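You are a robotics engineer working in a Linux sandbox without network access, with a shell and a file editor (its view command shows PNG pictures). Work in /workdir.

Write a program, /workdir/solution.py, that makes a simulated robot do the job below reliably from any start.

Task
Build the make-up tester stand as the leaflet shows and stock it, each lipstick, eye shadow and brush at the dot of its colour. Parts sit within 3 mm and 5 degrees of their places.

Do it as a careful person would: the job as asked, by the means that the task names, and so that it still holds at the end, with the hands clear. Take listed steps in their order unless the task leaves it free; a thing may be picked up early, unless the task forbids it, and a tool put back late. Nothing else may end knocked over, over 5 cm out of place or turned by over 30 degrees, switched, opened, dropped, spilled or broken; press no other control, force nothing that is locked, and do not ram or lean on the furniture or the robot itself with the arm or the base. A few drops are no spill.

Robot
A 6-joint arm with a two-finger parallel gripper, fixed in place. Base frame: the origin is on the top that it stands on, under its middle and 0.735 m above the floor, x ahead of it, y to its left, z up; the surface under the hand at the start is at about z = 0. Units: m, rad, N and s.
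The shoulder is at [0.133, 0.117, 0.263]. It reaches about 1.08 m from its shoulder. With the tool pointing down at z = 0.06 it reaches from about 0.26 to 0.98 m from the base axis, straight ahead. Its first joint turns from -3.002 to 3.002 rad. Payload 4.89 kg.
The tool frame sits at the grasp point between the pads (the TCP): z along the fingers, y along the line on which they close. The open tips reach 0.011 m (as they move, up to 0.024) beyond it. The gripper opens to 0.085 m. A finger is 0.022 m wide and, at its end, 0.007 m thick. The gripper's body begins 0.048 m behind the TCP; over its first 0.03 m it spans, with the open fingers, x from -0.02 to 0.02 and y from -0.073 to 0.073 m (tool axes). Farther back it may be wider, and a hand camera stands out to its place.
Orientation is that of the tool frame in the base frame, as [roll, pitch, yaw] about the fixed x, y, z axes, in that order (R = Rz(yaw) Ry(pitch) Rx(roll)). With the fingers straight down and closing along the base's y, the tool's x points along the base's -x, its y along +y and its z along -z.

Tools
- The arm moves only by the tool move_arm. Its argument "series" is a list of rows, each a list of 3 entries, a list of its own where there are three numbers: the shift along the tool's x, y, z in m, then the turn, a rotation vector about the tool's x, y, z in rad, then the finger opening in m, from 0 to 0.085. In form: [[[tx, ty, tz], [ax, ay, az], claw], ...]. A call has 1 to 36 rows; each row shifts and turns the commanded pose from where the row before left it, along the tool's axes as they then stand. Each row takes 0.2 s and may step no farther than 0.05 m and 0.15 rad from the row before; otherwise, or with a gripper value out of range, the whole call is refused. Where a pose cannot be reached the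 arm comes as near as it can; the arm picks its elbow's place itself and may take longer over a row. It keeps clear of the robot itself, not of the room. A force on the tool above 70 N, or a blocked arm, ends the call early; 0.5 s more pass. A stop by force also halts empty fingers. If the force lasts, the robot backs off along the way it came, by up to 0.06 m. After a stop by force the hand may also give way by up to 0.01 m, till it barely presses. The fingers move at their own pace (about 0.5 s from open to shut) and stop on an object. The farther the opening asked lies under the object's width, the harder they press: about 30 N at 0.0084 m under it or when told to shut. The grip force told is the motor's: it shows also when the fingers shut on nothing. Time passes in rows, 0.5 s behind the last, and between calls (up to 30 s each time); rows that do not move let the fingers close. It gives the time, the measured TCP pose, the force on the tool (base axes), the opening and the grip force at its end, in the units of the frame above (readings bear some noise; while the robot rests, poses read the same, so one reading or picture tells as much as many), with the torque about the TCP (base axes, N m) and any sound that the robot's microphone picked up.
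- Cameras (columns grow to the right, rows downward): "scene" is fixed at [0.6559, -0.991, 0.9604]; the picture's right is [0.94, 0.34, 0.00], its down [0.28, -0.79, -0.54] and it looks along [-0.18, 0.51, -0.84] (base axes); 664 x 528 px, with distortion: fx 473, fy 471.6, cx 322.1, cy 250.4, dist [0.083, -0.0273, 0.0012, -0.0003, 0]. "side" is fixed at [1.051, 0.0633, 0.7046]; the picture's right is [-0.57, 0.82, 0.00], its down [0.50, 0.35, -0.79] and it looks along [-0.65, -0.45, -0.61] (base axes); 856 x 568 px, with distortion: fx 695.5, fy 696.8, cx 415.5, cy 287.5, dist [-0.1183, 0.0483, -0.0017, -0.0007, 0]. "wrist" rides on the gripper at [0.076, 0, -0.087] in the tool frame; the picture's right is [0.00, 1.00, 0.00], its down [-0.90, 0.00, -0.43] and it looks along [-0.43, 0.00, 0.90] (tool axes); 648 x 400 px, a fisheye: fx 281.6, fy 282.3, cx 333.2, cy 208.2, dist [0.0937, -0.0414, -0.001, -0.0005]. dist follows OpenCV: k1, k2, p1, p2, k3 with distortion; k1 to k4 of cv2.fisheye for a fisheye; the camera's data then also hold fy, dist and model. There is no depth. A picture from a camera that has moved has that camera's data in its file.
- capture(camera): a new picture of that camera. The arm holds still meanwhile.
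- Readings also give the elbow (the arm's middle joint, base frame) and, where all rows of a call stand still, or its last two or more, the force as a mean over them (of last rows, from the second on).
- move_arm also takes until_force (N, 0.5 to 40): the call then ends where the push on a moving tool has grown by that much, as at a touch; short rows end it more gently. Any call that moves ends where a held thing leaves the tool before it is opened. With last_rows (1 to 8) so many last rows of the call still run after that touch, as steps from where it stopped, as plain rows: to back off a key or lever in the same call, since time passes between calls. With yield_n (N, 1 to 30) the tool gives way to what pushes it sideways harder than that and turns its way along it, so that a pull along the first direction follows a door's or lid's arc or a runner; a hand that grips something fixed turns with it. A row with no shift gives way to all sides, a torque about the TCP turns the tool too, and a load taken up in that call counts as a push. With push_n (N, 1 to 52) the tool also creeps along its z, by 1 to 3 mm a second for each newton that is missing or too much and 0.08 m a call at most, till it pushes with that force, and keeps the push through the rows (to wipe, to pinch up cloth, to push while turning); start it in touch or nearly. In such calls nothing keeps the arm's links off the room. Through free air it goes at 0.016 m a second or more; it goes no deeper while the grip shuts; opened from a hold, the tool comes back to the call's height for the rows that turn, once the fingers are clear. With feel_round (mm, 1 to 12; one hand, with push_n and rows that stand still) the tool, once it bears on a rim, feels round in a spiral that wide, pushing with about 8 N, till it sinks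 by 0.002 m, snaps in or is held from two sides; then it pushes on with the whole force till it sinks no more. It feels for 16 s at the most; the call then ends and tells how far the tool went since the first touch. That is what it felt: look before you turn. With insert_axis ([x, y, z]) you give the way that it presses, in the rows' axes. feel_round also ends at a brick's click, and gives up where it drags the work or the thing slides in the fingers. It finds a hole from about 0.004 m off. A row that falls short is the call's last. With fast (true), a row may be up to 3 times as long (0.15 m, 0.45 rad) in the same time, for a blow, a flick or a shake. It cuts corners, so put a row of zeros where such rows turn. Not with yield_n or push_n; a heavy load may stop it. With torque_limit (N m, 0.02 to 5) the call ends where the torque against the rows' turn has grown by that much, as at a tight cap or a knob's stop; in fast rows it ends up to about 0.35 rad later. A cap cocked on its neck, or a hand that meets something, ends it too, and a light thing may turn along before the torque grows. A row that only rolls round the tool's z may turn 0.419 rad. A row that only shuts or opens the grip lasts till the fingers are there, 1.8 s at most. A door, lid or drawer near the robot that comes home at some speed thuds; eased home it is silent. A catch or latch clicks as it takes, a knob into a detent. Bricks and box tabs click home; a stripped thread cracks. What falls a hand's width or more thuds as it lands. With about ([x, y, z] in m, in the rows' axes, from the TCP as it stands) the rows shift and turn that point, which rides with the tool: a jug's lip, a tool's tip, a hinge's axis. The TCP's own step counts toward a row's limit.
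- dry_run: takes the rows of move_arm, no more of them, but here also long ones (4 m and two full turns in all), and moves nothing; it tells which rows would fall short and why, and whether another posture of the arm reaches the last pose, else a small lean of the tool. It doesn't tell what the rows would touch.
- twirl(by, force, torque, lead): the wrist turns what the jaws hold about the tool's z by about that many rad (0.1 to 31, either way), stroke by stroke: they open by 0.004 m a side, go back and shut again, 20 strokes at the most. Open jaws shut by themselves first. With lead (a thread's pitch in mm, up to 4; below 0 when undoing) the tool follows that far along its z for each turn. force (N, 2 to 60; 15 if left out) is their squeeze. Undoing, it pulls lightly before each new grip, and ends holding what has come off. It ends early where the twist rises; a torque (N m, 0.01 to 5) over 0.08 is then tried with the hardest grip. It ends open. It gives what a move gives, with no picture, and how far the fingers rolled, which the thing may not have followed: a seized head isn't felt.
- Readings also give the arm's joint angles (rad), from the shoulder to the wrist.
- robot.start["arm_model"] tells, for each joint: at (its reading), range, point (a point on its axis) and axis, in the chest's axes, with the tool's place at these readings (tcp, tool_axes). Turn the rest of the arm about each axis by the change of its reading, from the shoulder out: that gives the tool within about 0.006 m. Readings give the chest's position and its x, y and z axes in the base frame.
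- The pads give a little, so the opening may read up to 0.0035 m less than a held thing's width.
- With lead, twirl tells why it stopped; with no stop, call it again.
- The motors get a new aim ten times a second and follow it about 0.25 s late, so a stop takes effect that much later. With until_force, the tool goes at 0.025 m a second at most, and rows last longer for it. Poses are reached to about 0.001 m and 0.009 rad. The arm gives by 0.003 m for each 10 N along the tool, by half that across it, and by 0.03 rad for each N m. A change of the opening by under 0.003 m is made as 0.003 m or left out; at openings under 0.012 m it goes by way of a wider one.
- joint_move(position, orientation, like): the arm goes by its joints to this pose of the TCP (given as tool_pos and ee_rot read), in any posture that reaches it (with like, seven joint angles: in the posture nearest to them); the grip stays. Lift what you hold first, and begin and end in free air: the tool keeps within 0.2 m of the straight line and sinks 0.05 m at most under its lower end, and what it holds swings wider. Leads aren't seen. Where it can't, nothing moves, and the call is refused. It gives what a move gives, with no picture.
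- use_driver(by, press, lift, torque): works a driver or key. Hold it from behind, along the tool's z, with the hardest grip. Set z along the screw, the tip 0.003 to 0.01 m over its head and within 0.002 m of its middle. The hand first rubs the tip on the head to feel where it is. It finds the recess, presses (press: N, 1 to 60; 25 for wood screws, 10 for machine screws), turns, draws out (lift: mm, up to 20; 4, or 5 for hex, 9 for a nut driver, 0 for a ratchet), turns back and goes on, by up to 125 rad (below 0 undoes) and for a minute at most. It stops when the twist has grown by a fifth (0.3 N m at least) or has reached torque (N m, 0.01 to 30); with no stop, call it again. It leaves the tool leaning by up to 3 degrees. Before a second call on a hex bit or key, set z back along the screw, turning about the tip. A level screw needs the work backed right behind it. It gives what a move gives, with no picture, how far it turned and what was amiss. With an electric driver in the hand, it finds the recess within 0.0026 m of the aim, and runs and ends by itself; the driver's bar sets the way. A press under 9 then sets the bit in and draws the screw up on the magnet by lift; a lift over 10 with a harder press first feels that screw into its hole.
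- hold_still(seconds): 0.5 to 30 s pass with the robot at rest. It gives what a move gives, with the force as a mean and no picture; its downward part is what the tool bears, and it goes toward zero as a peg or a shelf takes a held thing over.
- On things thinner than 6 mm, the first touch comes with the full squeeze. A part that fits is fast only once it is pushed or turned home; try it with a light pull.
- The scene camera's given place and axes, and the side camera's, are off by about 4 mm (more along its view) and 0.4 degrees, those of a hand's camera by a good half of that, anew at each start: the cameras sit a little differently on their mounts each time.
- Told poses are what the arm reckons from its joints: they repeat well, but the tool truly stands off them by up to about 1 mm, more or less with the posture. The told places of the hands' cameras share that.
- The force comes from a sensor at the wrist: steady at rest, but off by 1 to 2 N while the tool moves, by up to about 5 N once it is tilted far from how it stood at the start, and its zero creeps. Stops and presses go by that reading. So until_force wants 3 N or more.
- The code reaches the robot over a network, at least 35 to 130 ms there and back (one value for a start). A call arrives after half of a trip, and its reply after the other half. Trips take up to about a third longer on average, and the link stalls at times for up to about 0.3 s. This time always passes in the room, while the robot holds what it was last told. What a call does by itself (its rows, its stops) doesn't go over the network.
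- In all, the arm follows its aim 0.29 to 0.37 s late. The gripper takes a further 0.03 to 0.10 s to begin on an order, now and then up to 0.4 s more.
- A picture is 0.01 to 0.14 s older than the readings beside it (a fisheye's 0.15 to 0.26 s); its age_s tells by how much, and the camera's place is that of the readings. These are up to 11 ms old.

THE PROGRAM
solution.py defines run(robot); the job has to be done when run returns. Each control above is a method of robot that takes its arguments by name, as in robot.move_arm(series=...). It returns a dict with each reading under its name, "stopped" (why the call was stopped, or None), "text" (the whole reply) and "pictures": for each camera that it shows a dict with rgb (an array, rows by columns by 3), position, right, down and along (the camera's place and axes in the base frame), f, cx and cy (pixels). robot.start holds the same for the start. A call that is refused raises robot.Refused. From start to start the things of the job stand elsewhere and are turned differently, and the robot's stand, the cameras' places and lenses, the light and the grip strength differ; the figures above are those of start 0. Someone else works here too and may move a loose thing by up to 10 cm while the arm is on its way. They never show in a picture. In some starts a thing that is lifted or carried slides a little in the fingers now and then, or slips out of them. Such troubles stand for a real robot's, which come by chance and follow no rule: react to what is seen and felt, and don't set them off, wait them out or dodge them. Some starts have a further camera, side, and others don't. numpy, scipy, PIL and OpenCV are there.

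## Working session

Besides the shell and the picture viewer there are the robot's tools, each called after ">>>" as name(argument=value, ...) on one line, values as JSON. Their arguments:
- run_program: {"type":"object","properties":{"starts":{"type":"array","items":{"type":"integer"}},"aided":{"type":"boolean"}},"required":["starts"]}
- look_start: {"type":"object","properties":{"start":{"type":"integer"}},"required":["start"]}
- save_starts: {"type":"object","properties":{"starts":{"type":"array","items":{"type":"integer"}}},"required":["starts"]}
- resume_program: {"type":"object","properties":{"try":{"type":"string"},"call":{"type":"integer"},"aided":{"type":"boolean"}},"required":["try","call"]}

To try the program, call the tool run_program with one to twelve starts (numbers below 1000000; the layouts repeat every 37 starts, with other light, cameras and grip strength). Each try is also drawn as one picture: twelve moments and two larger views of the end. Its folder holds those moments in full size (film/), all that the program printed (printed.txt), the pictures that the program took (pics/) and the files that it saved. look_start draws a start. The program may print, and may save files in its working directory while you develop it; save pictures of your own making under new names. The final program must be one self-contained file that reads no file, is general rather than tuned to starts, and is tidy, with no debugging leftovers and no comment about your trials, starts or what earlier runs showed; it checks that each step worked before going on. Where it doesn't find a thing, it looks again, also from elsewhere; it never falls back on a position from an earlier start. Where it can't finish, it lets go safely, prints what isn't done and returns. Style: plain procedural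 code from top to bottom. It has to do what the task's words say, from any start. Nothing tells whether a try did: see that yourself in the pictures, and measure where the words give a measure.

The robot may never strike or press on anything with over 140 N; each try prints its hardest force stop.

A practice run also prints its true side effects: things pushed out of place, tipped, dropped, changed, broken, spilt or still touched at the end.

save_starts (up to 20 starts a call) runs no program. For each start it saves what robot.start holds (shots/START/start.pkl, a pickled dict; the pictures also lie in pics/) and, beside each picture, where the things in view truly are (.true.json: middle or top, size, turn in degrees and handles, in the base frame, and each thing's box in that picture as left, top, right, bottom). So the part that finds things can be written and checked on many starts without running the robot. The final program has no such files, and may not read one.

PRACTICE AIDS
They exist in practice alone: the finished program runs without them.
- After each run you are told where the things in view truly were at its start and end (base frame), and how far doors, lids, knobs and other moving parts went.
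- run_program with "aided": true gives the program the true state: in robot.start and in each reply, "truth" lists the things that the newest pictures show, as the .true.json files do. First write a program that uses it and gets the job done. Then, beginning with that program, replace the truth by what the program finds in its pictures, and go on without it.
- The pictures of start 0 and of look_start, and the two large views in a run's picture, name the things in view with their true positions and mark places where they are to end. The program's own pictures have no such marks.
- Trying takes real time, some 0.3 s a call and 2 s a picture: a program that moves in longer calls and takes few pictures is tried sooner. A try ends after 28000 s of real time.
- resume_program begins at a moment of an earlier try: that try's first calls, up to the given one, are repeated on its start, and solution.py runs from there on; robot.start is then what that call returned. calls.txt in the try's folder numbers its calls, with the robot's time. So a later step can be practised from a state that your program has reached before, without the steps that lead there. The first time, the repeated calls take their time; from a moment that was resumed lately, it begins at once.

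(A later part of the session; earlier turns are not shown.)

```bash
cd /workdir; cat src/d_camera.py src/e_arm.py src/f_find.py
```

```text
# ------------------------------------------------------------------ pictures

def evened(colours):
    """Colours on a scale on which the grain is about the same in the dark and in the light."""
    return 16 * np.sqrt(colours + 8)


def slopes_of(image):
    """For each pixel, the products of the colours' slopes along its row and its column."""
    across, down = (cv2.Sobel(evened(image), -1, i, 1 - i, scale=1 / 8) for i in (1, 0))
    return np.stack([(across ** 2).sum(2), (across * down).sum(2), (down ** 2).sum(2)], 2)


def squares(ways):
    """The factors that turn the products of slopes into the squared slope along a direction."""
    return np.stack([ways[..., 0] ** 2, 2 * ways[..., 0] * ways[..., 1], ways[..., 1] ** 2], -1)


def make_view(picture, mount=np.eye(4), hand=NOTHING, load=NOTHING):
    """A picture with its camera, and the blocks of the hand and its load that stand before it.

    The mount is the hand camera's measured offset from its told place.
    """
    told = pose_of(picture["position"], np.array([picture["right"], picture["down"], picture["along"]]).T)
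    image = cv2.GaussianBlur(np.asarray(picture["rgb"], np.float32), (0, 0), 0.6)
    view = SimpleNamespace(image=image, tones=tones(image), slopes=slopes_of(image), maps={},
                           told=told, pose=told @ mount, hand=hand, load=load,
                           focal=np.array([picture["f"], picture.get("fy", picture["f"])]),
                           middle=np.array([picture["cx"], picture["cy"]]),
                           dist=np.array(picture.get("dist", np.zeros(5)), float),
                           fisheye=picture.get("model") == "fisheye", clear=np.zeros(image.shape[:2], np.float32))
    view.clear[2:-2, 2:-2] = 1
    for b in np.vstack([hand, load]):
        pixels = project(view, block_points([b], 0.01))
        pixels = pixels[pixels[:, 0] > -999]
        if len(pixels) > 2:
            cv2.fillConvexPoly(view.clear, cv2.convexHull(np.int32(pixels)), 0)
    return view


def project(view, points):
    """Pixels of points; those outside the lens's field come out far off the picture."""
    x, y, z = np.moveaxis((points - view.pose[:3, 3]) @ view.pose[:3, :3], -1, 0)
    k, radius = view.dist, np.maximum(np.hypot(x, y), 1e-12)
    angle = np.arctan2(radius, z)
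    if view.fisheye:
        a = angle ** 2
        scale = angle * (1 + a * (k[0] + a * (k[1] + a * (k[2] + a * k[3])))) / radius
        flat = np.stack([x * scale, y * scale], -1)
    else:
        x, y = x / np.maximum(z, 1e-6), y / np.maximum(z, 1e-6)
        a = np.minimum(x * x + y * y, 4)
        scale = 1 + a * (k[0] + a * (k[1] + a * k[4]))
        flat = np.stack([x * scale + 2 * k[2] * x * y + k[3] * (a + 2 * x * x),
                         y * scale + 2 * k[3] * x * y + k[2] * (a + 2 * y * y)], -1)
    return np.where(angle[..., None] < (1.04 if view.fisheye else 0.8), flat * view.focal + view.middle, -1000.0)


def sample(image, pixels):
    flat = pixels.reshape(-1, 2).astype(np.float32)
    padded = np.vstack([flat, np.zeros((1024 - len(flat) % 1024, 2), np.float32)]).reshape(-1, 1024, 2)
    values = cv2.remap(image, padded, None, cv2.INTER_LINEAR, borderMode=cv2.BORDER_REPLICATE)
    return values.reshape((-1,) + image.shape[2:])[:len(flat)].reshape(pixels.shape[:-1] + image.shape[2:])


def in_picture(view, pixels, border=3):
    high, wide = view.image.shape[:2]
    return ((pixels > border) & (pixels < (wide - 1 - border, high - 1 - border))).all(-1)


def in_sight(view, points, screens):
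    """Which points the view shows, with the hand, its load and some blocks in the way."""
    screens = np.vstack([screens, view.hand, view.load])
    return in_picture(view, project(view, points)) & ~hidden_by(screens, points, view.pose[:3, 3], 0.0008)


# ------------------------------------------------------------------ fitting a shape to the edges in pictures

def outline(shape, eye):
    """The shape's edge points and their directions that face an eye given in its own frame."""
    places, ways = shape.edges[:, :3], shape.edges[:, 3:6]
    sight = unit(eye - places)
    facing = np.maximum((sight * shape.edges[:, 6:9]).sum(1), (sight * shape.edges[:, 9:]).sum(1)) > 0.06
    places, ways = [places[facing]], [ways[facing]]
    distance, bearing = np.hypot(eye[0], eye[1]), np.arctan2(eye[1], eye[0])
    for stretch in shape.profile:
        for (z0, r0), (z1, r1) in zip(stretch, stretch[1:]):
            count = max(1, int(np.hypot(z1 - z0, r1 - r0) / 1.5))
            share = (np.arange(count) + 0.5) / count
            z, r = (z0 + share * (z1 - z0)) * MM, (r0 + share * (r1 - r0)) * MM
            graze = (r + (r1 - r0) / (z1 - z0) * (eye[2] - z)) / max(distance, 1e-6)
            z, r, graze = (v[np.abs(graze) < 0.98] for v in (z, r, graze))
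            for side in (-1, 1):
                a = bearing + side * np.arccos(graze)
                places.append(np.stack([r * np.cos(a), r * np.sin(a), z], 1))
                normal = np.stack([np.cos(a), np.sin(a), 0 * a - (r1 - r0) / (z1 - z0)], 1)
                ways.append(unit(np.cross(normal, eye - places[-1])))
    for height, radius, half in shape.balls:
        stretch = np.array([radius, radius, half])
        towards = (eye - Z * height) / stretch
        first = unit(np.cross(towards, (0.01, 0.001, 1)))
        axes, near = np.array([first, np.cross(unit(towards), first), Z]), 1 / (towards @ towards)
        ring = circle(28) @ axes * np.sqrt(max(0, 1 - near)) + towards * near
        places.append(ring[ring[:, 2] > -0.3] * stretch + Z * height)
        ways.append(unit(np.cross(towards, ring[ring[:, 2] > -0.3]) * stretch))
    places, ways = np.vstack(places), np.vstack(ways)
    free = ~hidden_by(shape.opaque, places + unit(eye - places) * 0.002, eye, -0.0012)
    return places[free], ways[free]


def edge_points(view, shape, pose, screens, most=10 ** 4):
    """For each edge point in sight: its place, its pixel, and the edge's direction and normal in the picture."""
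    places, ways = outline(shape, carried(inverse(pose), view.pose[:3, 3]))
    places, ways = (values[::len(places) // most + 1] for values in (places, ways))
    seen = in_sight(view, carried(pose, places), screens)
    places, ways = places[seen], ways[seen]
    pixels = project(view, carried(pose, places))
    along = unit(project(view, carried(pose, places + ways * 1e-4)) - pixels)
    return places, pixels, along, along[:, ::-1] * (1, -1)


def contrast_along(profiles):
    contrast = length(profiles[:, 3:] - profiles[:, :-3])
    return (contrast[:, 1:] + contrast[:, :-1]) / 2


def match_edges(view, shape, pose, screens, reach):
    """The picture's edge that lies next to each edge point of the shape, with a weight."""
    places, pixels, along, normals = edge_points(view, shape, pose, screens)
    steps = np.arange(-2 * reach - 3, 2 * reach + 4) / 2
    across = pixels[:, None] + steps[:, None] * normals[:, None]
    colours = sum(sample(view.image, across + s * along[:, None]) for s in (-0.8, 0, 0.8)) / 3
    contrast, steps, rows = contrast_along(evened(colours)), steps[3:-3], np.arange(len(places))
    peaks = contrast[:, 1:-1] * (contrast[:, 1:-1] >= contrast[:, :-2]) * (contrast[:, 1:-1] > contrast[:, 2:])
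    best = (np.minimum(peaks, 40 + 0.2 * peaks) * np.exp(-0.5 * (steps / (0.7 * reach)) ** 2)).argmax(1)
    weights = np.clip((peaks[rows, best] - 4) / 16, 0, 1)
    # On the evened scale an edge seems shifted towards its dark side, so its place is taken on a steeper scale.
    contrast = contrast_along((colours + 8) ** 1.5)
    best = (contrast[:, 1:-1] * (np.abs(steps - steps[best, None]) < 0.6)).argmax(1)
    left, middle, right = (contrast[rows, best + i] for i in range(3))
    offset = steps[best] + np.clip(0.25 * (right - left) / np.maximum(2 * middle - left - right, 1e-6), -0.4, 0.4)
    return SimpleNamespace(view=view, places=places, normals=normals, weights=weights,
                           pixels=pixels + normals * offset[:, None])


def edge_errors(match, pose):
    return ((project(match.view, carried(pose, match.places)) - match.pixels) * match.normals).sum(1)


def nudged(pose, change, axes, pivot):
    """A pose after a shift and a turn, both in the given axes, the turn about a point of the part."""
    spin, centre = turn(axes @ change[3:]), carried(pose, pivot)
    return pose_of(centre + spin @ (pose[:3, 3] - centre) + axes @ change[:3], spin @ pose[:3, :3])


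def best_nearby(views, shape, guess, screens, pivot, lever, span=0.008):
    """Among the poses near a guess, shifted over the table and turned on it, the one whose edges show best."""
    ticks = np.linspace(-span, span, 15)
    turns = np.unique(np.clip(ticks[::2], -0.15 * lever, 0.15 * lever))
    changes = np.stack(np.meshgrid(ticks, ticks, turns), -1).reshape(-1, 3)
    votes, count = np.zeros(len(changes)), 20
    for view in views:
        places, pixels, along, normals = edge_points(view, shape, guess, screens, 120)
        points = carried(guess, places)
        ways = X, Y, np.cross(Z, points - carried(guess, pivot)) / max(lever, 1e-6)
        slopes = np.array([(project(view, points + way * 1e-4) - pixels) / 1e-4 for way in ways])
        shown = sample(view.slopes, pixels + np.tensordot(changes, slopes, 1))
        energy = np.einsum("cpk,pk->cp", shown, np.float32(squares(normals) - 0.5 * squares(along)))
        contrast = 1.5 * np.sqrt(np.maximum(energy, 0))
        votes, count = votes + np.minimum(contrast, 25 + 0.15 * contrast).sum(1), count + len(places)
    dx, dy, turned = changes[(votes * (1 - 0.02 * length(changes) / span)).argmax()]
    return votes.max() / count, nudged(guess, np.array([dx, dy, 0, 0, 0, turned / max(lever, 1e-6)]), np.eye(3), pivot)


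def fit_shape(views, shape, guess, freedom, screens=NOTHING, axes=np.eye(3), pivot=np.zeros(3), reaches=(6, 4, 3, 2, 2)):
    """The pose near a guess at which a shape's edges lie on those of the pictures.

    The freedom says how far the pose may be off in each of its six ways. The result holds the pose, the count
    of the edge points that found their edge, their share of those in sight, and their share of all (the support).
    """
    freedom, change = np.array(freedom, float), np.zeros(6)
    for reach in reaches:
        matches = [match_edges(v, shape, nudged(guess, change * freedom, axes, pivot), screens, reach) for v in views]
        weights = np.concatenate([[]] + [m.weights for m in matches])
        if len(weights) < 8:
            return SimpleNamespace(pose=guess, count=0.0, share=0.0, support=0.0)

        def errors(c):
            pose = nudged(guess, c * freedom, axes, pivot)
            return np.concatenate([edge_errors(m, pose) for m in matches])

        slopes = np.stack([(errors(change + 1e-3 * e) - errors(change)) / 1e-3 for e in np.eye(6)], 1)
        for _ in range(4):
            error = errors(change)
            trust = weights / (1 + (error / (0.22 * reach)) ** 2) ** 2
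            stiffness = slopes.T @ (slopes * trust[:, None]) + np.eye(6)
            change = change - np.linalg.solve(stiffness, slopes.T @ (trust * error) + change)
    found = (np.abs(errors(change)) < 0.8) * np.minimum(1, 2 * weights)
    pose = nudged(guess, change * freedom, axes, pivot)
    whole = sum(len(outline(shape, carried(inverse(pose), view.pose[:3, 3]))[0]) for view in views)
    return SimpleNamespace(pose=pose, count=found.sum(), share=found.mean(), support=found.sum() / whole)


# ------------------------------------------------------------------ the arm

SHOULDER = np.array([0.06, 0.0, 0.263])
UPPER_ARM, FOREARM, SIDE_STEP, WRIST_STEP, HAND_LENGTH = 0.425, 0.392, 0.134, 0.1, 0.242
JOINT_LOW = np.array([-2.95, -1.63, 0.18, -1.13, 0.25, -3.03])
JOINT_HIGH = np.array([2.95, 1.93, 2.8, 4.74, 2.9, 3.03])
JOINT_SPARE = np.array([0.1, 0.1, 0.04, 0.1, 0.1, 0.17])
OPEN, SQUEEZE = 0.085, 0.009
DOWN = np.diag([-1.0, 1, -1])


def joints_at(pose):
    """The six joint angles that put the tool at a pose with the elbow up, or None if it is out of reach."""
    wrist = pose[:3, 3] - HAND_LENGTH * pose[:3, 2] - SHOULDER
    span = np.hypot(wrist[0], wrist[1])
    if span < SIDE_STEP + 0.04:
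        return None
    swing = np.arctan2(wrist[1], wrist[0]) - np.arcsin(SIDE_STEP / span)
    local = turn(-Z * swing)
    (ax, _, az), (wx, _, wz), (ahead, _, up) = local @ pose[:3, 0], local @ pose[:3, 2], local @ wrist
    pitch, lean = np.arctan2(-wx, -wz), np.arcsin(np.clip(local[1] @ pose[:3, 2], -1, 1))
    ahead, up = ahead - WRIST_STEP * np.cos(pitch), up + WRIST_STEP * np.sin(pitch)
    bend = (ahead ** 2 + up ** 2 - UPPER_ARM ** 2 - FOREARM ** 2) / (2 * UPPER_ARM * FOREARM)
    if abs(bend) > 1:
        return None
    elbow = np.arccos(bend)
    lift = np.arctan2(ahead, up) - np.arctan2(FOREARM * np.sin(elbow), UPPER_ARM + FOREARM * bend)
    zero = np.array([-np.cos(pitch), 0, np.sin(pitch)])
    roll = np.arctan2(local @ pose[:3, 0] @ np.cross(local @ pose[:3, 2], zero), ax * zero[0] + az * zero[2])
    joints = np.array([swing, lift, elbow, lift + elbow - pitch, np.pi / 2 - lean, roll])
    return joints if (joints > JOINT_LOW).all() and (joints < JOINT_HIGH).all() else None


def within_easy_reach(pose):
    joints = joints_at(pose)
    return joints is not None and (np.minimum(joints - JOINT_LOW - 0.08, JOINT_HIGH - joints) > JOINT_SPARE).all()


def arm_at(joints):
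    """The poses of upper arm, forearm, wrist and tool at these joint angles."""
    swing, lift, elbow, flex, lean, roll = joints
    upper = pose_of(SHOULDER, turn(Z * swing) @ turn(Y * lift))
    fore = upper @ pose_of(Z * UPPER_ARM, turn(Y * elbow))
    wrist = fore @ pose_of(Z * FOREARM + Y * SIDE_STEP, turn(-Y * flex))
    axes = turn(X * (np.pi / 2 - lean)) @ DOWN @ turn(Z * roll)
    return upper, fore, wrist, wrist @ pose_of(X * WRIST_STEP + HAND_LENGTH * axes[:, 2], axes)


def hand_pose(reading):
    return pose_of(reading["tool_pos"], Rotation.from_euler("xyz", reading["ee_rot"]).as_matrix())


def between(a, b, share):
    spin = turn(share * turn_of(b[:3, :3] @ a[:3, :3].T))
    return pose_of(a[:3, 3] + share * (b[:3, 3] - a[:3, 3]), spin @ a[:3, :3])


def apart(a, b):
    """Distance and angle between two poses."""
    return length(a[:3, 3] - b[:3, 3]), length(turn_of(a[:3, :3].T @ b[:3, :3]))


def line(a, b, step):
    """The poses after a on the straight way to b."""
    distance, angle = apart(a, b)
    count = max(1, int(np.ceil(distance / step)), int(np.ceil(angle / 0.13)))
    return [between(a, b, (i + 1) / count) for i in range(count)]


def note_reading(job, reading):
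    job.reading, job.hand = reading, hand_pose(reading)


def move(job, poses=(), gap=None, step=0.04, rest=2, **options):
    """Lead the tool from where it is in straight lines through some poses; returns why it stopped early, or None."""
    job.gap = job.gap if gap is None else float(np.clip(gap, 0, OPEN))
    stations = [job.hand]
    for pose in poses:
        stations += line(stations[-1], pose, step) if max(apart(stations[-1], pose)) > 2e-4 else []
    stations += stations[-1:] * rest
    steps = [inverse(a) @ b for a, b in zip(stations, stations[1:])]
    rows = [[np.round(s[:3, 3], 7).tolist(), np.round(turn_of(s[:3, :3]), 7).tolist(), job.gap] for s in steps]
    for first in range(0, len(rows), 36):
        note_reading(job, job.robot.move_arm(series=rows[first:first + 36], **options))
        if job.reading["stopped"]:
            break
    return job.reading["stopped"]


def holds(job):
    """Whether something keeps the fingers apart."""
    return job.reading["finger_gap"] > job.gap + 0.0015 and "left the tool" not in (job.reading["stopped"] or "")


def load_blocks(job):
    return NOTHING if job.load is None else placed(job.hold, job.load.shape.blocks)


def snapshot(job):
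    """A picture of the hand camera. Its place is reckoned from the tool's, so that both have the same error."""
    picture = job.robot.capture(camera="wrist")["pictures"]["wrist"]
    hand, load = (placed(job.hand, blocks) for blocks in (hand_blocks(job.reading["finger_gap"])[:-3], load_blocks(job)))
    return make_view({**picture, "position": carried(job.hand, job.camera[:3, 3])}, job.mount, hand, load)


# ------------------------------------------------------------------ finding things by their colours

def tones(colours):
    """Redness, blueness and brightness on a logarithmic scale."""
    red, green, blue = np.moveaxis(np.log(np.asarray(colours, np.float32) + 25), -1, 0)
    return np.stack([red - green, blue - (red + green) / 2, (red + green + blue) / 3], -1)


def colour_match(seen, colour):
    """How well tones agree with a colour, from 0 to 1. Glare and shade make it paler or darker, seldom another hue."""
    wanted = tones(colour)
    strength = length(wanted[:2])
    way = wanted[:2] / max(strength, 1e-6)
    off = seen - wanted
    paler, other, darker = off[..., :2] @ way, off[..., :2] @ (way[1], -way[0]), off[..., 2]
    grain = 0.05 + 5 / np.exp(wanted[2])
    return np.exp(-0.5 * ((paler / (grain + 0.3 * strength)) ** 2 + (other / (grain + 0.1 * strength)) ** 2
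                          + (darker / (0.7 - 0.12 * (wanted[2] - 1.5))) ** 2)).astype(np.float32)


def colour_map(view, look):
    """How well each pixel has a colour, less how well its wide surroundings have it too."""
    key, size = (look.colour, look.width), (int(5 * look.width * view.focal[0] / max(view.pose[2, 3], 0.15)) | 1,) * 2
    if key not in view.maps and look.colour is DARK_LINE:
        light = view.tones[..., 2]
        view.maps[key] = np.clip((cv2.blur(light, size) - cv2.erode(light, np.ones((3, 3)))) / 0.3, 0, 1)
    elif key not in view.maps:
        match = colour_match(view.tones, look.colour)
        view.maps[key] = match - cv2.blur(match, size) if look.width < 0.1 else 0.5 * match
    return view.maps[key]


def colour_score(views, looks, poses):
    """The mean colour match of a thing's spots at each of many poses."""
    total, count = 0, 0
    for look in looks:
        points = np.einsum("nij,pj->npi", poses[:, :3, :3], look.points) + poses[:, None, :3, 3]
        for view in views:
            pixels = project(view, points)
            seen = sample(view.clear, pixels)
            total, count = total + (sample(colour_map(view, look), pixels) * seen).sum(1), count + seen.sum(1)
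    return total / (count + 0.15 * sum(len(look.points) for look in looks))


def laid_out(places, rest, anchor):
    """Poses of a resting thing from rows of x, y, z and yaw; x and y are those of its anchor point."""
    poses = np.tile(np.eye(4), (len(places), 1, 1))
    poses[:, :3, :3] = Rotation.from_rotvec(places[:, 3:] * Z).as_matrix()
    poses[:, :3, 3] = places[:, :3]
    return poses @ shifted(rest, -carried(rest, anchor) * (1, 1, 0))


def spread_best(scores, places, spacing, count):
    """The indices of the best scores, no two of them at nearly the same place."""
    chosen, scores = [], scores.copy()
    while len(chosen) < count and scores.max() > 0:
        chosen.append(scores.argmax())
        scores[length(places - places[chosen[-1]]) < spacing] = 0
    return np.array(chosen, int)


def candidates(views, thing, rest, middle, radius, screens, decks=NOTHING, count=4):
    """The likeliest poses of a thing at rest near a place, on the table or on a deck, with their colour scores."""
    found, step = [], max(0.003, thing.looks[0].width / (5 if thing.period else 8))
    span = np.arange(-radius, radius, step)
    grid = np.stack(np.meshgrid(span + middle[0], span + middle[1], [0.002], [0.0]), -1).reshape(-1, 4)
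    for deck in decks:
        grid[length(nearest_in(deck, grid[:, :3]) - grid[:, :3]) < 1e-6, 2] = deck[2] + deck[14]
    lever = np.ptp(thing.points @ rest[:3, :3].T, axis=0)[:2].max() / 2
    period = thing.period if rest[2, 2] > 0.5 else 2 * np.pi
    yaws = np.arange(0, period, max(0.05, step / lever)) if period else np.zeros(1)
    for look in thing.looks[:4] if thing.seat is None else thing.looks[:1]:
        anchor = look.points[0]
        points = grid[:, :3] + Z * carried(rest, anchor)[2]
        pixels = [project(view, points) for view in views]
        seen = [sample(view.clear, p) for view, p in zip(views, pixels)]
        shown = [sample(colour_map(view, look), p) if period else colour_match(sample(view.tones, p), look.colour)
                 for view, p in zip(views, pixels)]
        scores = (np.array(shown) * seen).sum(0) / (sum(seen) + 0.3)
        good = np.flatnonzero(scores > 0.08)
        good = good[sum(in_sight(view, points[good], screens) * 1 for view in views) >= len(views) / 2]
        if not len(good):
            continue
        if period:
            good = good[spread_best(scores[good], grid[good], 2 * step, 12 if thing.seat is None else 90)]
        places = (grid[good, None] + yaws[:, None] * (0, 0, 0, 1)).reshape(-1, 4)
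        poses = laid_out(places, rest, anchor)
        for place in places[spread_best(colour_score(views, thing.looks, poses), poses[:, :3, 3], 0.015, count)]:
            steps = np.stack(np.meshgrid(*[[0, -1, 1]] * 2, [0], [0, -1, 1] if period else [0]), -1).reshape(-1, 4)
            for size in (2, 2, 1, 1, 1, 0.5, 0.5, 0.25):
                tried = place + steps * size * step / (1, 1, 1, lever)
                scores = colour_score(views, thing.looks, laid_out(tried, rest, anchor))
                place = tried[scores.argmax()]
            found.append((scores.max(), laid_out(place[None], rest, anchor)[0]))
    if not found:
        return []
    scores, poses = map(np.array, zip(*found))
    return [(scores[i], poses[i]) for i in spread_best(scores, poses[:, :3, 3], 0.012, count)]


def painted(thing):
    return [look for look in thing.looks if look.colour is not DARK_LINE]


def tones_shown(views, thing, pose, screens):
    """For each of a thing's colours, the tones of those of its spots that are in sight at a pose."""
    shown = []
    for look in painted(thing):
        points, found = carried(pose, look.points), [np.empty((0, 3))]
        for view in views:
            seen = in_sight(view, points, screens)
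            for own in placed(pose, thing.shape.opaque):
                seen &= (length(nearest_in(own, points) - points) < 1e-4) | ~hidden_by(own, points, view.pose[:3, 3])
            found.append(sample(view.tones, project(view, points[seen])))
        shown.append(np.vstack(found))
    return shown


def colour_proof(views, thing, pose, screens):
    """How well the worst of a thing's colours shows at a pose."""
    pairs = zip(tones_shown(views, thing, pose, screens), painted(thing))
    return min([(colour_match(seen, look.colour).sum() + 0.5) / (len(seen) + 0.5) for seen, look in pairs], default=0.3)


def plate_candidates(views, thing, middle, radius, count=20):
    """The likeliest poses of an upright plate with no colour of its own: where all views agree on its upper edge."""
    (long, _, high), step = np.ptp(thing.points, axis=0), 0.0012
    span = np.arange(-radius, radius, step)
    grid = np.stack(np.meshgrid(span + middle[0], span + middle[1], [high + 0.003]), -1)[:, :, 0]
    slopes = []
    for view in views:
        pixels = project(view, grid)
        slopes.append((slopes_of(cv2.GaussianBlur(sample(view.image, pixels), (0, 0), 0.8)),
                       cv2.erode(sample(view.clear, pixels), np.ones((7, 7)))))
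    best, yaws, half = np.zeros(grid.shape[:2]), np.zeros(grid.shape[:2]), int(long / step / 2)
    for yaw in np.arange(0, np.pi, 0.025):
        c, s = np.cos(yaw), np.sin(yaw)
        factors = np.float32(squares(np.array([-s, c])) - 4 * squares(np.array([c, s])))
        edges = [cv2.dilate(np.sqrt(np.clip(m @ factors / 16, 0, 1)), np.ones((3, 3))) * seen + 0.7 * (1 - seen)
                 for m, seen in slopes]
        agreed = np.prod(edges, 0) * (sum(seen for _, seen in slopes) > 1.5)
        ruler, end = np.zeros((2 * half + 1,) * 2, np.float32), np.int32(np.round([c * half, s * half]))
        cv2.line(ruler, half - end, half + end, 1)
        score = cv2.filter2D(agreed, -1, ruler / ruler.sum(), borderType=cv2.BORDER_CONSTANT)
        yaws[score > best], best = yaw, np.maximum(best, score)
    best, yaws, grid = best.ravel(), yaws.ravel(), grid.reshape(-1, 3)
    return [(best[i], upright(*grid[i, :2], 0.003, yaws[i])) for i in spread_best(best, grid, 0.01, count)]
```

```bash
cd /workdir; cat src/g_plan.py src/h_look.py
```

```text
# ------------------------------------------------------------------ keeping clear

ACROSS, AHEAD = pose_of(axes=turn(-X * np.pi / 2)), pose_of(axes=turn(Y * np.pi / 2))
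TABLE = block(4000, 4000, (-100, 0))
ROBOT_STAND = np.array([block((-125, 155), (-215, 135), (50, 104)), rod(220, (0, 60)),
                        block((-110, -40), (-200, -130), (100, 1200), 35)])
ROBOT_COLUMN = placed(upright(*SHOULDER[:2], 0), [rod(155, (100, 335))])
ARM_LINKS = [np.vstack([placed(ACROSS, [rod(126, (40, 220))]), block(104, (86, 190), (0, 425), 52)]),
             np.vstack([placed(ACROSS, [rod(126, (-60, 205))]), rod(96, (0, 392))]),
             np.vstack([placed(ACROSS, [rod(92, (-190, 0))]), placed(AHEAD, [rod(92, (-60, 100))])])]


def arm_blocks(postures):
    """For each row of joint angles: the shoulder's housing, upper arm, elbow, forearm and the wrist's two housings."""
    frames = np.array([arm_at(joints) for joints in postures])
    return np.concatenate([placed(frames[:, i], links) for i, links in enumerate(ARM_LINKS)], 1)


def standing(job, but=()):
    """The things whose places are known, without the one in the hand."""
    return [t for t in job.things if t.pose is not None and t is not job.load and not any(t is b for b in but)]


def blocks_of(things):
    return np.vstack([NOTHING] + [placed(thing.pose, thing.shape.blocks) for thing in things])


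def obstacles(job, but=()):
    return np.vstack([TABLE, ROBOT_STAND, blocks_of(standing(job, but))] + [part.holder for part in job.parts])


def room(poses, gap, world, load=NOTHING):
    """The clearance of arm, hand and load (blocks in the tool's frame) at each pose; -1 where it is out of reach."""
    joints = [joints_at(pose) for pose in poses]
    reached = [i for i, angles in enumerate(joints) if angles is not None]
    result = np.full(len(poses), -1.0)
    if reached:
        hands = placed([poses[i] for i in reached], np.vstack([hand_blocks(gap), load]))
        arms = arm_blocks([joints[i] for i in reached])
        ends = np.concatenate([hands, arms[:, 5:]], 1)
        result[reached] = np.min([clearance(hands, world), clearance(arms, world, 0.04) - 0.01,
                                  clearance(ends, arms[:, :2], 0.04) - 0.01, clearance(ends, ROBOT_COLUMN)], 0)
    return result


# ------------------------------------------------------------------ ways through the room

def raised(pose, rise):
    """A pose this much higher, moved towards or away from the robot as far as the arm needs."""
    out = unit((pose[:3, 3] - SHOULDER) * (1, 1, 0))
    choices = (shifted(pose, Z * rise + out * d) for d in (0, -0.015, 0.015, -0.03, 0.03, -0.06, 0.06, -0.1))
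    return next((choice for choice in choices if within_easy_reach(choice)), None) if rise else pose


def lowest(job, pose):
    """The height of the lowest point of the fingers and their load."""
    return bottom_of(placed(pose, np.vstack([hand_blocks(job.gap)[:2], load_blocks(job)])))


def swept(a, b):
    """The poses from a to b with all joints turning evenly."""
    first, last = joints_at(a), joints_at(b)
    count = int(max(np.abs((last - first) * (1, 1, 1, 0.5, 0.5, 0.5)).max() / 0.06, apart(a, b)[0] / 0.035)) + 1
    return [arm_at(first + (last - first) * i / count)[3] for i in range(count + 1)]


def is_clear(way, gap, world, load, margin):
    """Whether the straight lines through some poses keep a margin; where it is tight they are tried in small steps."""
    free = room(way, gap, world, load)
    if free.min() <= margin:
        return False
    steps = []
    for a, b, least in zip(way, way[1:], np.minimum(free[:-1], free[1:])):
        stride = np.dot(apart(a, b), (1, 0.15))
        count = int(stride / max(0.004, 2 * (least - margin))) + 1
        steps += [between(a, b, i / count) for i in range(1, count)]
    return not steps or room(steps, gap, world, load).min() > margin


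def ways_up(job, pose, height, world, load):
    """The clear ways from a pose to where the fingers and their load are this high, the most direct ones first."""
    out, back = unit((pose[:3, 3] - SHOULDER) * (1, 1, 0)), -pose[:3, 2]
    free, side = room([pose], job.gap, world, load)[0], np.cross(Z, out)
    asides = [0 * Z, 0.03 * back, 0.03 * out, 0.06 * back, 0.06 * out] + [d * side for d in (0.04, -0.04, 0.15, -0.15)]
    for least, aside, spread in product(sorted({min(m, free - 0.001) for m in (0.006, 0.002)})[::-1], asides, (0, 0.08)):
        corner = shifted(pose, aside)
        top = raised(shifted(corner, out * spread), max(1e-4, height - lowest(job, corner)))
        if top is not None and room([top], job.gap, world, load)[0] > 0.005:
            way = [pose] + line(pose, corner, 0.02) + line(corner, top, 0.02)
            if free == -1 or is_clear(way, job.gap, world, load, least):
                yield [corner, top]


def route(job, start, goal):
    """A clear way between two poses: straight if they are close, else up, across and down. None if there is none."""
    world, load = obstacles(job), load_blocks(job)
    ends = room([start, goal], job.gap, world, load)
    if ends[1] < 0:
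        return None
    if ends[0] > 0 and length(start[:2, 3] - goal[:2, 3]) < 0.09 and apart(start, goal)[1] < 0.6:
        if is_clear(swept(start, goal), job.gap, world, load, np.clip(0.7 * ends.min(), 0.003, 0.015)):
            return swept(start, goal)[1:]
    slid = np.vstack([load, placed(pose_of(Z * 0.022), load)])
    heights = (0.16 if job.load is None else 0.095) + np.array([0, 0.03, 0.06, 0.1, 0.15, 0.21])
    demands = (1, 0.012, slid), (1, 0.006, slid), (3, 0.006, load), (4, 0.001, load)
    for (count, margin, carried_blocks), height in product(demands, heights):
        ups, downs = (list(islice(ways_up(job, end, height, world, load), count)) for end in (start, goal))
        for up, down in product(ups, downs):
            across = swept(up[1], down[1])
            if is_clear(across, job.gap, world, carried_blocks, margin):
                return up + across + [down[0], goal]
    return None


def travel(job, goal):
    """Take the hand to a pose by a clear way; says whether it got there."""
    for _ in range(2):
        way = route(job, job.hand, goal) if job.load is None or holds(job) else None
        if way is None or move(job, way, rest=5):
            return False
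        distance, angle = apart(job.hand, goal)
        if distance < 0.004 and angle < 0.03:
            return True
    return False


def effort(a, b):
    """A measure of the joints' work between two poses."""
    first, last = joints_at(a), joints_at(b)
    return 0 if first is None else np.abs((last - first) * (1, 1, 1, 0.5, 0.5, 0.5)).max()


def view_from_above(job, point, distance, others=(), heading=None, side=Z):
    """A new picture of a point from about this distance and side, from elsewhere than the other views; or None."""
    sight, poses, costs = turn(-Y * 0.2)[:, 2], [], []
    for lean in np.vstack([0 * Z, circle(6) * 0.3, circle(6) * 0.6, circle(10) * 0.9]):
        for yaw in np.arange(12) * np.pi / 6:
            axes = turn(lean) @ turn(Z * yaw) @ DOWN
            eye = point - distance * axes @ sight
            pose = pose_of(eye - axes @ job.camera[:3, 3], axes)
            spread = min([angle_between(eye - point, view.pose[:3, 3] - point) for view in others], default=1)
            if spread > 0.33 and lowest(job, pose) > 0.3 * distance and within_easy_reach(pose):
                poses.append(pose)
                costs.append(effort(job.hand, pose) + 3 * angle_between(eye - point, side) + length(lean)
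                             + (0 if heading is None else 2 * abs(wrapped(yaw_of(pose) - heading))))
    free = room(poses, job.gap, obstacles(job), load_blocks(job))
    for i in [i for i in np.argsort(costs) if free[i] > 0.016][:5]:
        if travel(job, poses[i]):
            return snapshot(job)
    return None


def views_of(job, point, distance, count=2):
    views = []
    for _ in range(count):
        view = view_from_above(job, np.asarray(point, float), distance, views)
        views += [view] * (view is not None)
    return views


# ------------------------------------------------------------------ knowing where things are

def middle_of(thing, pose=None):
    return carried(thing.pose if pose is None else pose, thing.points.mean(0))


def is_upright(pose):
    return pose[2, 2] > 0.95


def screens_for(job, thing):
    """What may hide a thing's edges."""
    return obstacles(job, [thing] + thing.members)[1:]


def along_row(job, pose):
    """A post's pose turned along the row of holders that it shares with the brushes; None if it is not in that row."""
    ways = np.array([(part.pose - pose)[:3, 3] * (1, 1, 0) for part in loose_parts(job, pose[:3, 3], 0.23)
                     if part.kind == "brush" and is_upright(part.pose)])
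    if len(ways) < 2 or not is_upright(pose):
        return None
    way = unit(ways[length(ways).argmax()])
    if length(np.cross(ways, way)).max() > 0.004:
        return None
    return upright(*pose[:3, 3], yaw_of(pose) + wrapped(np.arctan2(way[1], way[0]) - yaw_of(pose), np.pi))


def measure(job, views, thing, guess):
    """Fit a thing at rest to the pictures, near a rough guess."""
    screens, pivot = screens_for(job, thing), thing.points.mean(0)
    lever = np.ptp(carried(guess, thing.points), axis=0)[:2].max() / 2 * (thing.period > 0 or not is_upright(guess))
    if thing.kind == "post" and along_row(job, guess) is not None:
        guess, lever = along_row(job, guess), 0
    yaws = np.arange(-5, 5) * np.pi / 10 if thing.kind == "post" and 0 < lever < 0.02 else [0]
    starts = [nudged(guess, np.r_[np.zeros(5), yaw], np.eye(3), pivot) for yaw in yaws]
    guess = max((best_nearby(views, thing.shape, start, screens, pivot, lever) for start in starts),
                key=lambda option: option[0])[1]
    lean = 0.04 if thing.lost else 0.015 if thing.kind in HOLDERS or not is_upright(guess) else 0.003
    rise, lean = (0.005, 0.012) if thing.seat is None else (0.003, lean) if len(views) > 1 else (2e-5, 2e-4)
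    freedom = [0.008, 0.008, rise, lean, lean, 0.08 if lever else 1e-4]
    return fit_shape(views, thing.shape, guess, freedom, screens, pivot=pivot, reaches=(4, 3, 2, 2))


def overlaps(job, thing, pose):
    others = blocks_of([] if thing.members else standing(job, [thing]))
    return clearance(placed([pose], thing.shape.blocks), others)[0] < -0.005


def settle(job, thing, pose):
    """Note where a thing is. The base takes along what is built on it; a tall part off the base has a holder."""
    if thing.period == np.pi and thing.last is not None and pose[:3, 0] @ thing.last[:3, 0] < -0.7:
        pose = pose @ upright(0, 0, 0, np.pi) if pose[:3, 2] @ thing.last[:3, 2] > 0.7 else pose
    if thing is job.base:
        pose = upright(*pose[:2, 3], 0, yaw_of(pose))
        for part in [part for part in job.parts if part.done]:
            part.pose = pose @ inverse(thing.last) @ part.pose
    if thing.kind in HOLDERS and is_upright(pose) and not (thing.done or thing.lost):
        thing.holder = placed(pose, HOLDERS[thing.kind])
    thing.pose = thing.last = pose


def guesses(job, views, thing, middle, radius, fallen):
    """The poses near a place at which the pictures may show a thing, with their scores."""
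    if not thing.looks:
        return plate_candidates(views, thing, middle, radius) if len(views) > 1 and not fallen else []
    screens = screens_for(job, thing)
    if thing.lost:
        rests, decks = thing.rests * (not fallen), blocks_of([job.base])
    else:
        rests, decks = thing.rests[1:] if fallen else thing.rests[:1], NOTHING
    return [guess for rest in rests for guess in candidates(views, thing, rest, middle, radius, screens, decks)]


def twins(a, b):
    """Whether two things differ in their colours at most."""
    return a is b or a.kind == b.kind != "brush"


def sort_by_colour(things):
    """Deal out the places of the lipsticks, and those of the eye shadows, so that the colours agree best in all."""
    for kind in ("lipstick", "shadow"):
        group = [thing for thing in things if thing.kind == kind]
        found = [(thing.pose, thing.shades) for thing in group if thing.pose is not None]
        if found:
            costs = [[np.nansum(((shades - tones([look.colour for look in painted(thing)])) * (1, 1, 0.4)) ** 2)
                      for thing in group] for _, shades in found]
            note("costs", kind, np.array(costs))
            for thing in group:
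                thing.pose = None
            for i, j in zip(*linear_sum_assignment(costs)):
                group[j].pose, group[j].shades = found[i]
                group[j].last = group[j].pose


def is_sunken(thing, pose):
    return thing.seat is not None and bottom_of(placed(pose, thing.shape.blocks)) < -0.0035


def is_convincing(thing, fit, proof):
    """Whether edges and colours show a thing well enough. That a part lies fallen takes more, unless it was lost."""
    if thing.seat is None:
        return fit.support > 0.25 and fit.share > 0.34 and proof > 0.4 * (0.7 - fit.share)
    share = 0.44 if is_upright(fit.pose) else 0.5 if thing.lost else 0.62
    return fit.support > 0.25 and fit.share > share and proof > 0.25 and not is_sunken(thing, fit.pose)


def find_things(job, views, things, middle, radius):
    """Look for some things near a place, first upright and then fallen; those that are found get their poses."""
    missing = [thing for thing in things if thing.pose is None]
    for fallen in (False, True) if views else ():
        sightings = []
        for thing in [thing for thing in missing if thing.pose is None]:
            screens = screens_for(job, thing)
            for score, guess in guesses(job, views, thing, middle, radius, fallen):
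                if score > 0.12 and not overlaps(job, thing, guess):
                    fit = measure(job, views, thing, guess)
                    proof = colour_proof(views, thing, fit.pose, screens)
                    note("sight", thing.name, middle_of(thing, fit.pose), fit.pose[2, 2], score, proof, fit.share, fit.support)
                    if is_convincing(thing, fit, proof):
                        sightings.append((fit.support * fit.share * proof, thing, fit.pose))
        for _, seen, pose in sorted(sightings, key=lambda sighting: -sighting[0]):
            thing = next((t for t in [seen] + missing if t.pose is None and twins(t, seen)), None)
            if thing is not None and not overlaps(job, thing, pose):
                settle(job, thing, pose)
                shown = tones_shown(views, thing, pose, screens_for(job, thing))
                thing.shades = np.array([np.median(t, 0) if len(t) else np.full(3, np.nan) for t in shown])
    sort_by_colour(missing)


def find_again(job, views, thing, radius):
    """Look for a thing near where it was; says whether it was found. If not, it keeps its former pose."""
    former, thing.pose = thing.pose, None
    find_things(job, views, [thing], middle_of(thing, former), radius)
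    found = thing.pose is not None
    thing.pose = thing.pose if found else former
    return found


def confirm(job, views, thing):
    """Measure a thing where it should be; says whether the pictures show it there."""
    fit = measure(job, views, thing, thing.pose)
    proof = colour_proof(views, thing, fit.pose, screens_for(job, thing))
    note("confirm", thing.name, (fit.pose - thing.pose)[:3, 3] * 1000, proof, fit.share, fit.support)
    if fit.share + 0.25 * proof < 0.45 or fit.support < 0.08 or proof < 0.05 or is_sunken(thing, fit.pose):
        return False
    settle(job, thing, fit.pose)
    return True


def find_right_side(job, bar):
    """Look at a bar from its sides, and turn its pose about its length until its holes are where they show."""
    views, centre, ground = [], bar.shape.blocks[0, :3], bottom_of(blocks_of([bar]))
    for normal in [way for way in np.vstack([bar.pose[:3, 1:3].T, -bar.pose[:3, 1:3].T]) if way[2] > -0.5]:
        view = view_from_above(job, middle_of(bar), 0.24, side=normal + 0.8 * Z)
        views += [view] * (view is not None)
    poses = [nudged(bar.pose, np.r_[0, 0, 0, bar.pose[:3, 0] * i * np.pi / 2], np.eye(3), centre) for i in range(4)]
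    fits = [measure(job, views, bar, shifted(pose, Z * (ground - bottom_of(placed(pose, bar.shape.blocks)))))
            for pose in poses]
    for f in fits:
        note("side", f.pose[2, :3], f.count, f.share, f.count * f.share)
    settle(job, bar, max(fits, key=lambda fit: fit.count * fit.share).pose)


def loose_parts(job, place, radius):
    return [part for part in standing(job, [job.base, job.leaflet])
            if not part.done and length((middle_of(part) - place)[:2]) < radius]


def look_over(job, place):
    """Look afresh at all the parts that stand round a place, and for those that are missing."""
    views = views_of(job, place, 0.34, 3)
    doubted = [part for part in loose_parts(job, place, 0.22) if not confirm(job, views, part)]
    for part in doubted:
        part.pose = None
    find_things(job, views, job.parts, place, 0.24)
    for part in doubted:
        part.pose = part.last if part.pose is None else part.pose


def check_neighbours(job, views, part):
    """Look for those loose parts near a part that no longer show where they were."""
    for other in [other for other in loose_parts(job, middle_of(part), 0.2) if other is not part]:
        if colour_proof(views, other, other.pose, screens_for(job, other)) < 0.15:
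            if measure(job, views, other, other.pose).share < 0.45:
                note("neighbour", other.name, find_again(job, views, other, 0.13))


def fixed_views(job):
    """A picture from each fixed camera that this start has."""
    names = [name for name in job.robot.start["pictures"] if name != "wrist"]
    return [make_view(job.robot.capture(camera=name)["pictures"][name]) for name in names]


def hints(job, parts):
    """Where the fixed cameras may show some parts: rows of a part, a place and a weight."""
    arm = np.vstack([arm_blocks([np.delete(job.reading["joint angles"], 2)])[0], placed(job.hand, hand_blocks(job.gap))])
    rows = []
    for view, part in product(fixed_views(job), [part for part in parts if part.looks]):
        screens = np.vstack([arm, screens_for(job, part)])
        for rest in part.rests[:2]:
            for score, pose in candidates([view], part, rest, (0.4, 0), 0.95, screens, count=2):
                place = middle_of(part, pose)
                weight = score * np.exp(-(length(place - job.base.pose[:3, 3]) / 0.7) ** 4)
                rows += [(part, place * (1, 1, 0), weight)] * bool(weight > 0.15 and not overlaps(job, part, pose))
    return rows


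def find_from_afar(job, thing):
    """Find a large thing with the fixed cameras; failing that, again with the hand elsewhere and with its camera."""
    for attempt in range(5):
        if attempt:
            goal = raised(job.hand, max(0, 0.4 - job.hand[2, 3]))
            if goal is not None and not move(job, [goal]) and attempt > 1:
                travel(job, upright(*SHOULDER[:2], 0, (0.5, -0.9, -0.5)[attempt - 2]) @ inverse(upright(*SHOULDER[:2], 0)) @ goal)
        for view in fixed_views(job) + [snapshot(job)] * (attempt > 0):
            find_things(job, [view], [thing], (0.4, 0), 0.95)
            if thing.pose is not None:
                return
    raise RuntimeError(f"the {thing.name} was not found")


def calibrate(job):
    """Measure how the hand camera sits on its mount, from views of the base with the hand turned both ways."""
    base, matches, heading = job.base, [], None
    stations = [(0, -0.05, 0.30), (0, 0.05, 0.21), (np.pi, 0.05, 0.21), (np.pi, -0.05, 0.30)]
    for _ in range(12):
        spin, along, distance = stations[len(matches)]
        if not matches:
            swing = np.arctan2(base.pose[1, 3], base.pose[0, 3])
            heading = swing + np.pi / 2
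        view = view_from_above(job, carried(base.pose, X * along), distance, heading=heading + spin)
        last, base.pose = base.pose, None
        find_things(job, [view] * (view is not None), [base], last[:3, 3], 0.2)
        if base.pose is None:
            find_from_afar(job, base)
            matches = []
        elif matches and apart(last, base.pose)[0] > 0.02:
            matches = []
        else:
            seen = measure(job, [view], base, base.pose).pose
            matches.append(match_edges(view, base.shape, seen, NOTHING, 2))
        if len(matches) == len(stations):
            break
    else:
        raise RuntimeError("the hand camera could not be measured")

    def errors(x):
        for match in matches:
            match.view.pose = match.view.told @ pose_of(x[:3], turn(x[3:6]))
        pose = upright(x[6], x[7], 0, x[8])
        return np.concatenate([edge_errors(m, pose) * np.sqrt(m.weights) for m in matches] + [x[:3] / 0.006, x[3:6] / 0.012])

    first = np.r_[np.zeros(6), base.pose[:2, 3], yaw_of(base.pose)]
    x = least_squares(errors, least_squares(errors, first, x_scale=0.001).x, loss="cauchy", f_scale=0.4, x_scale=0.001).x
    job.mount = pose_of(x[:3], turn(x[3:6]))
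    settle(job, base, upright(x[6], x[7], 0, x[8]))
    note("mount", x[:3] * 1000, np.degrees(x[3:6]), np.median(np.abs(errors(x))), np.percentile(np.abs(errors(x)), 90))


def likeliest_place(rows, visited):
    """The middle of the weightiest cluster of hints that have not been visited, or None."""
    rows = [row for row in rows if row[0].pose is None and all(length(row[1] - place) > 0.13 for place in visited)]
    if not rows:
        return None
    places, weights = np.array([row[1] for row in rows]), np.array([row[2] for row in rows]) ** 3
    near = length(places[:, None] - places) < 0.2
    cluster = near[(near @ weights).argmax()]
    return weights[cluster] @ places[cluster] / weights[cluster].sum()


def survey(job, parts):
    """Find some parts with the hand camera: where the fixed cameras hint at them, and then all round the base."""
    for patience in (4, 14):
        missing, visited, middle = [part for part in parts if part.pose is None], [], job.base.pose[:3, 3]
        rows = hints(job, missing) if missing else []
        rows += [(part, middle_of(part, part.last) * (1, 1, 0), 2) for part in missing if part.last is not None]
        rows += [(part, middle + way, 0.01 / length(way)) for part in missing
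                 for way in np.vstack([circle(6) * 0.25, circle(10) * 0.48])]
        while len(visited) < patience and likeliest_place(rows, visited) is not None:
            visited.append(likeliest_place(rows, visited))
            note("visit", visited[-1])
            look_over(job, visited[-1])
        for part in parts:
            part.lost |= part.pose is None
    sort_by_colour(parts)
```

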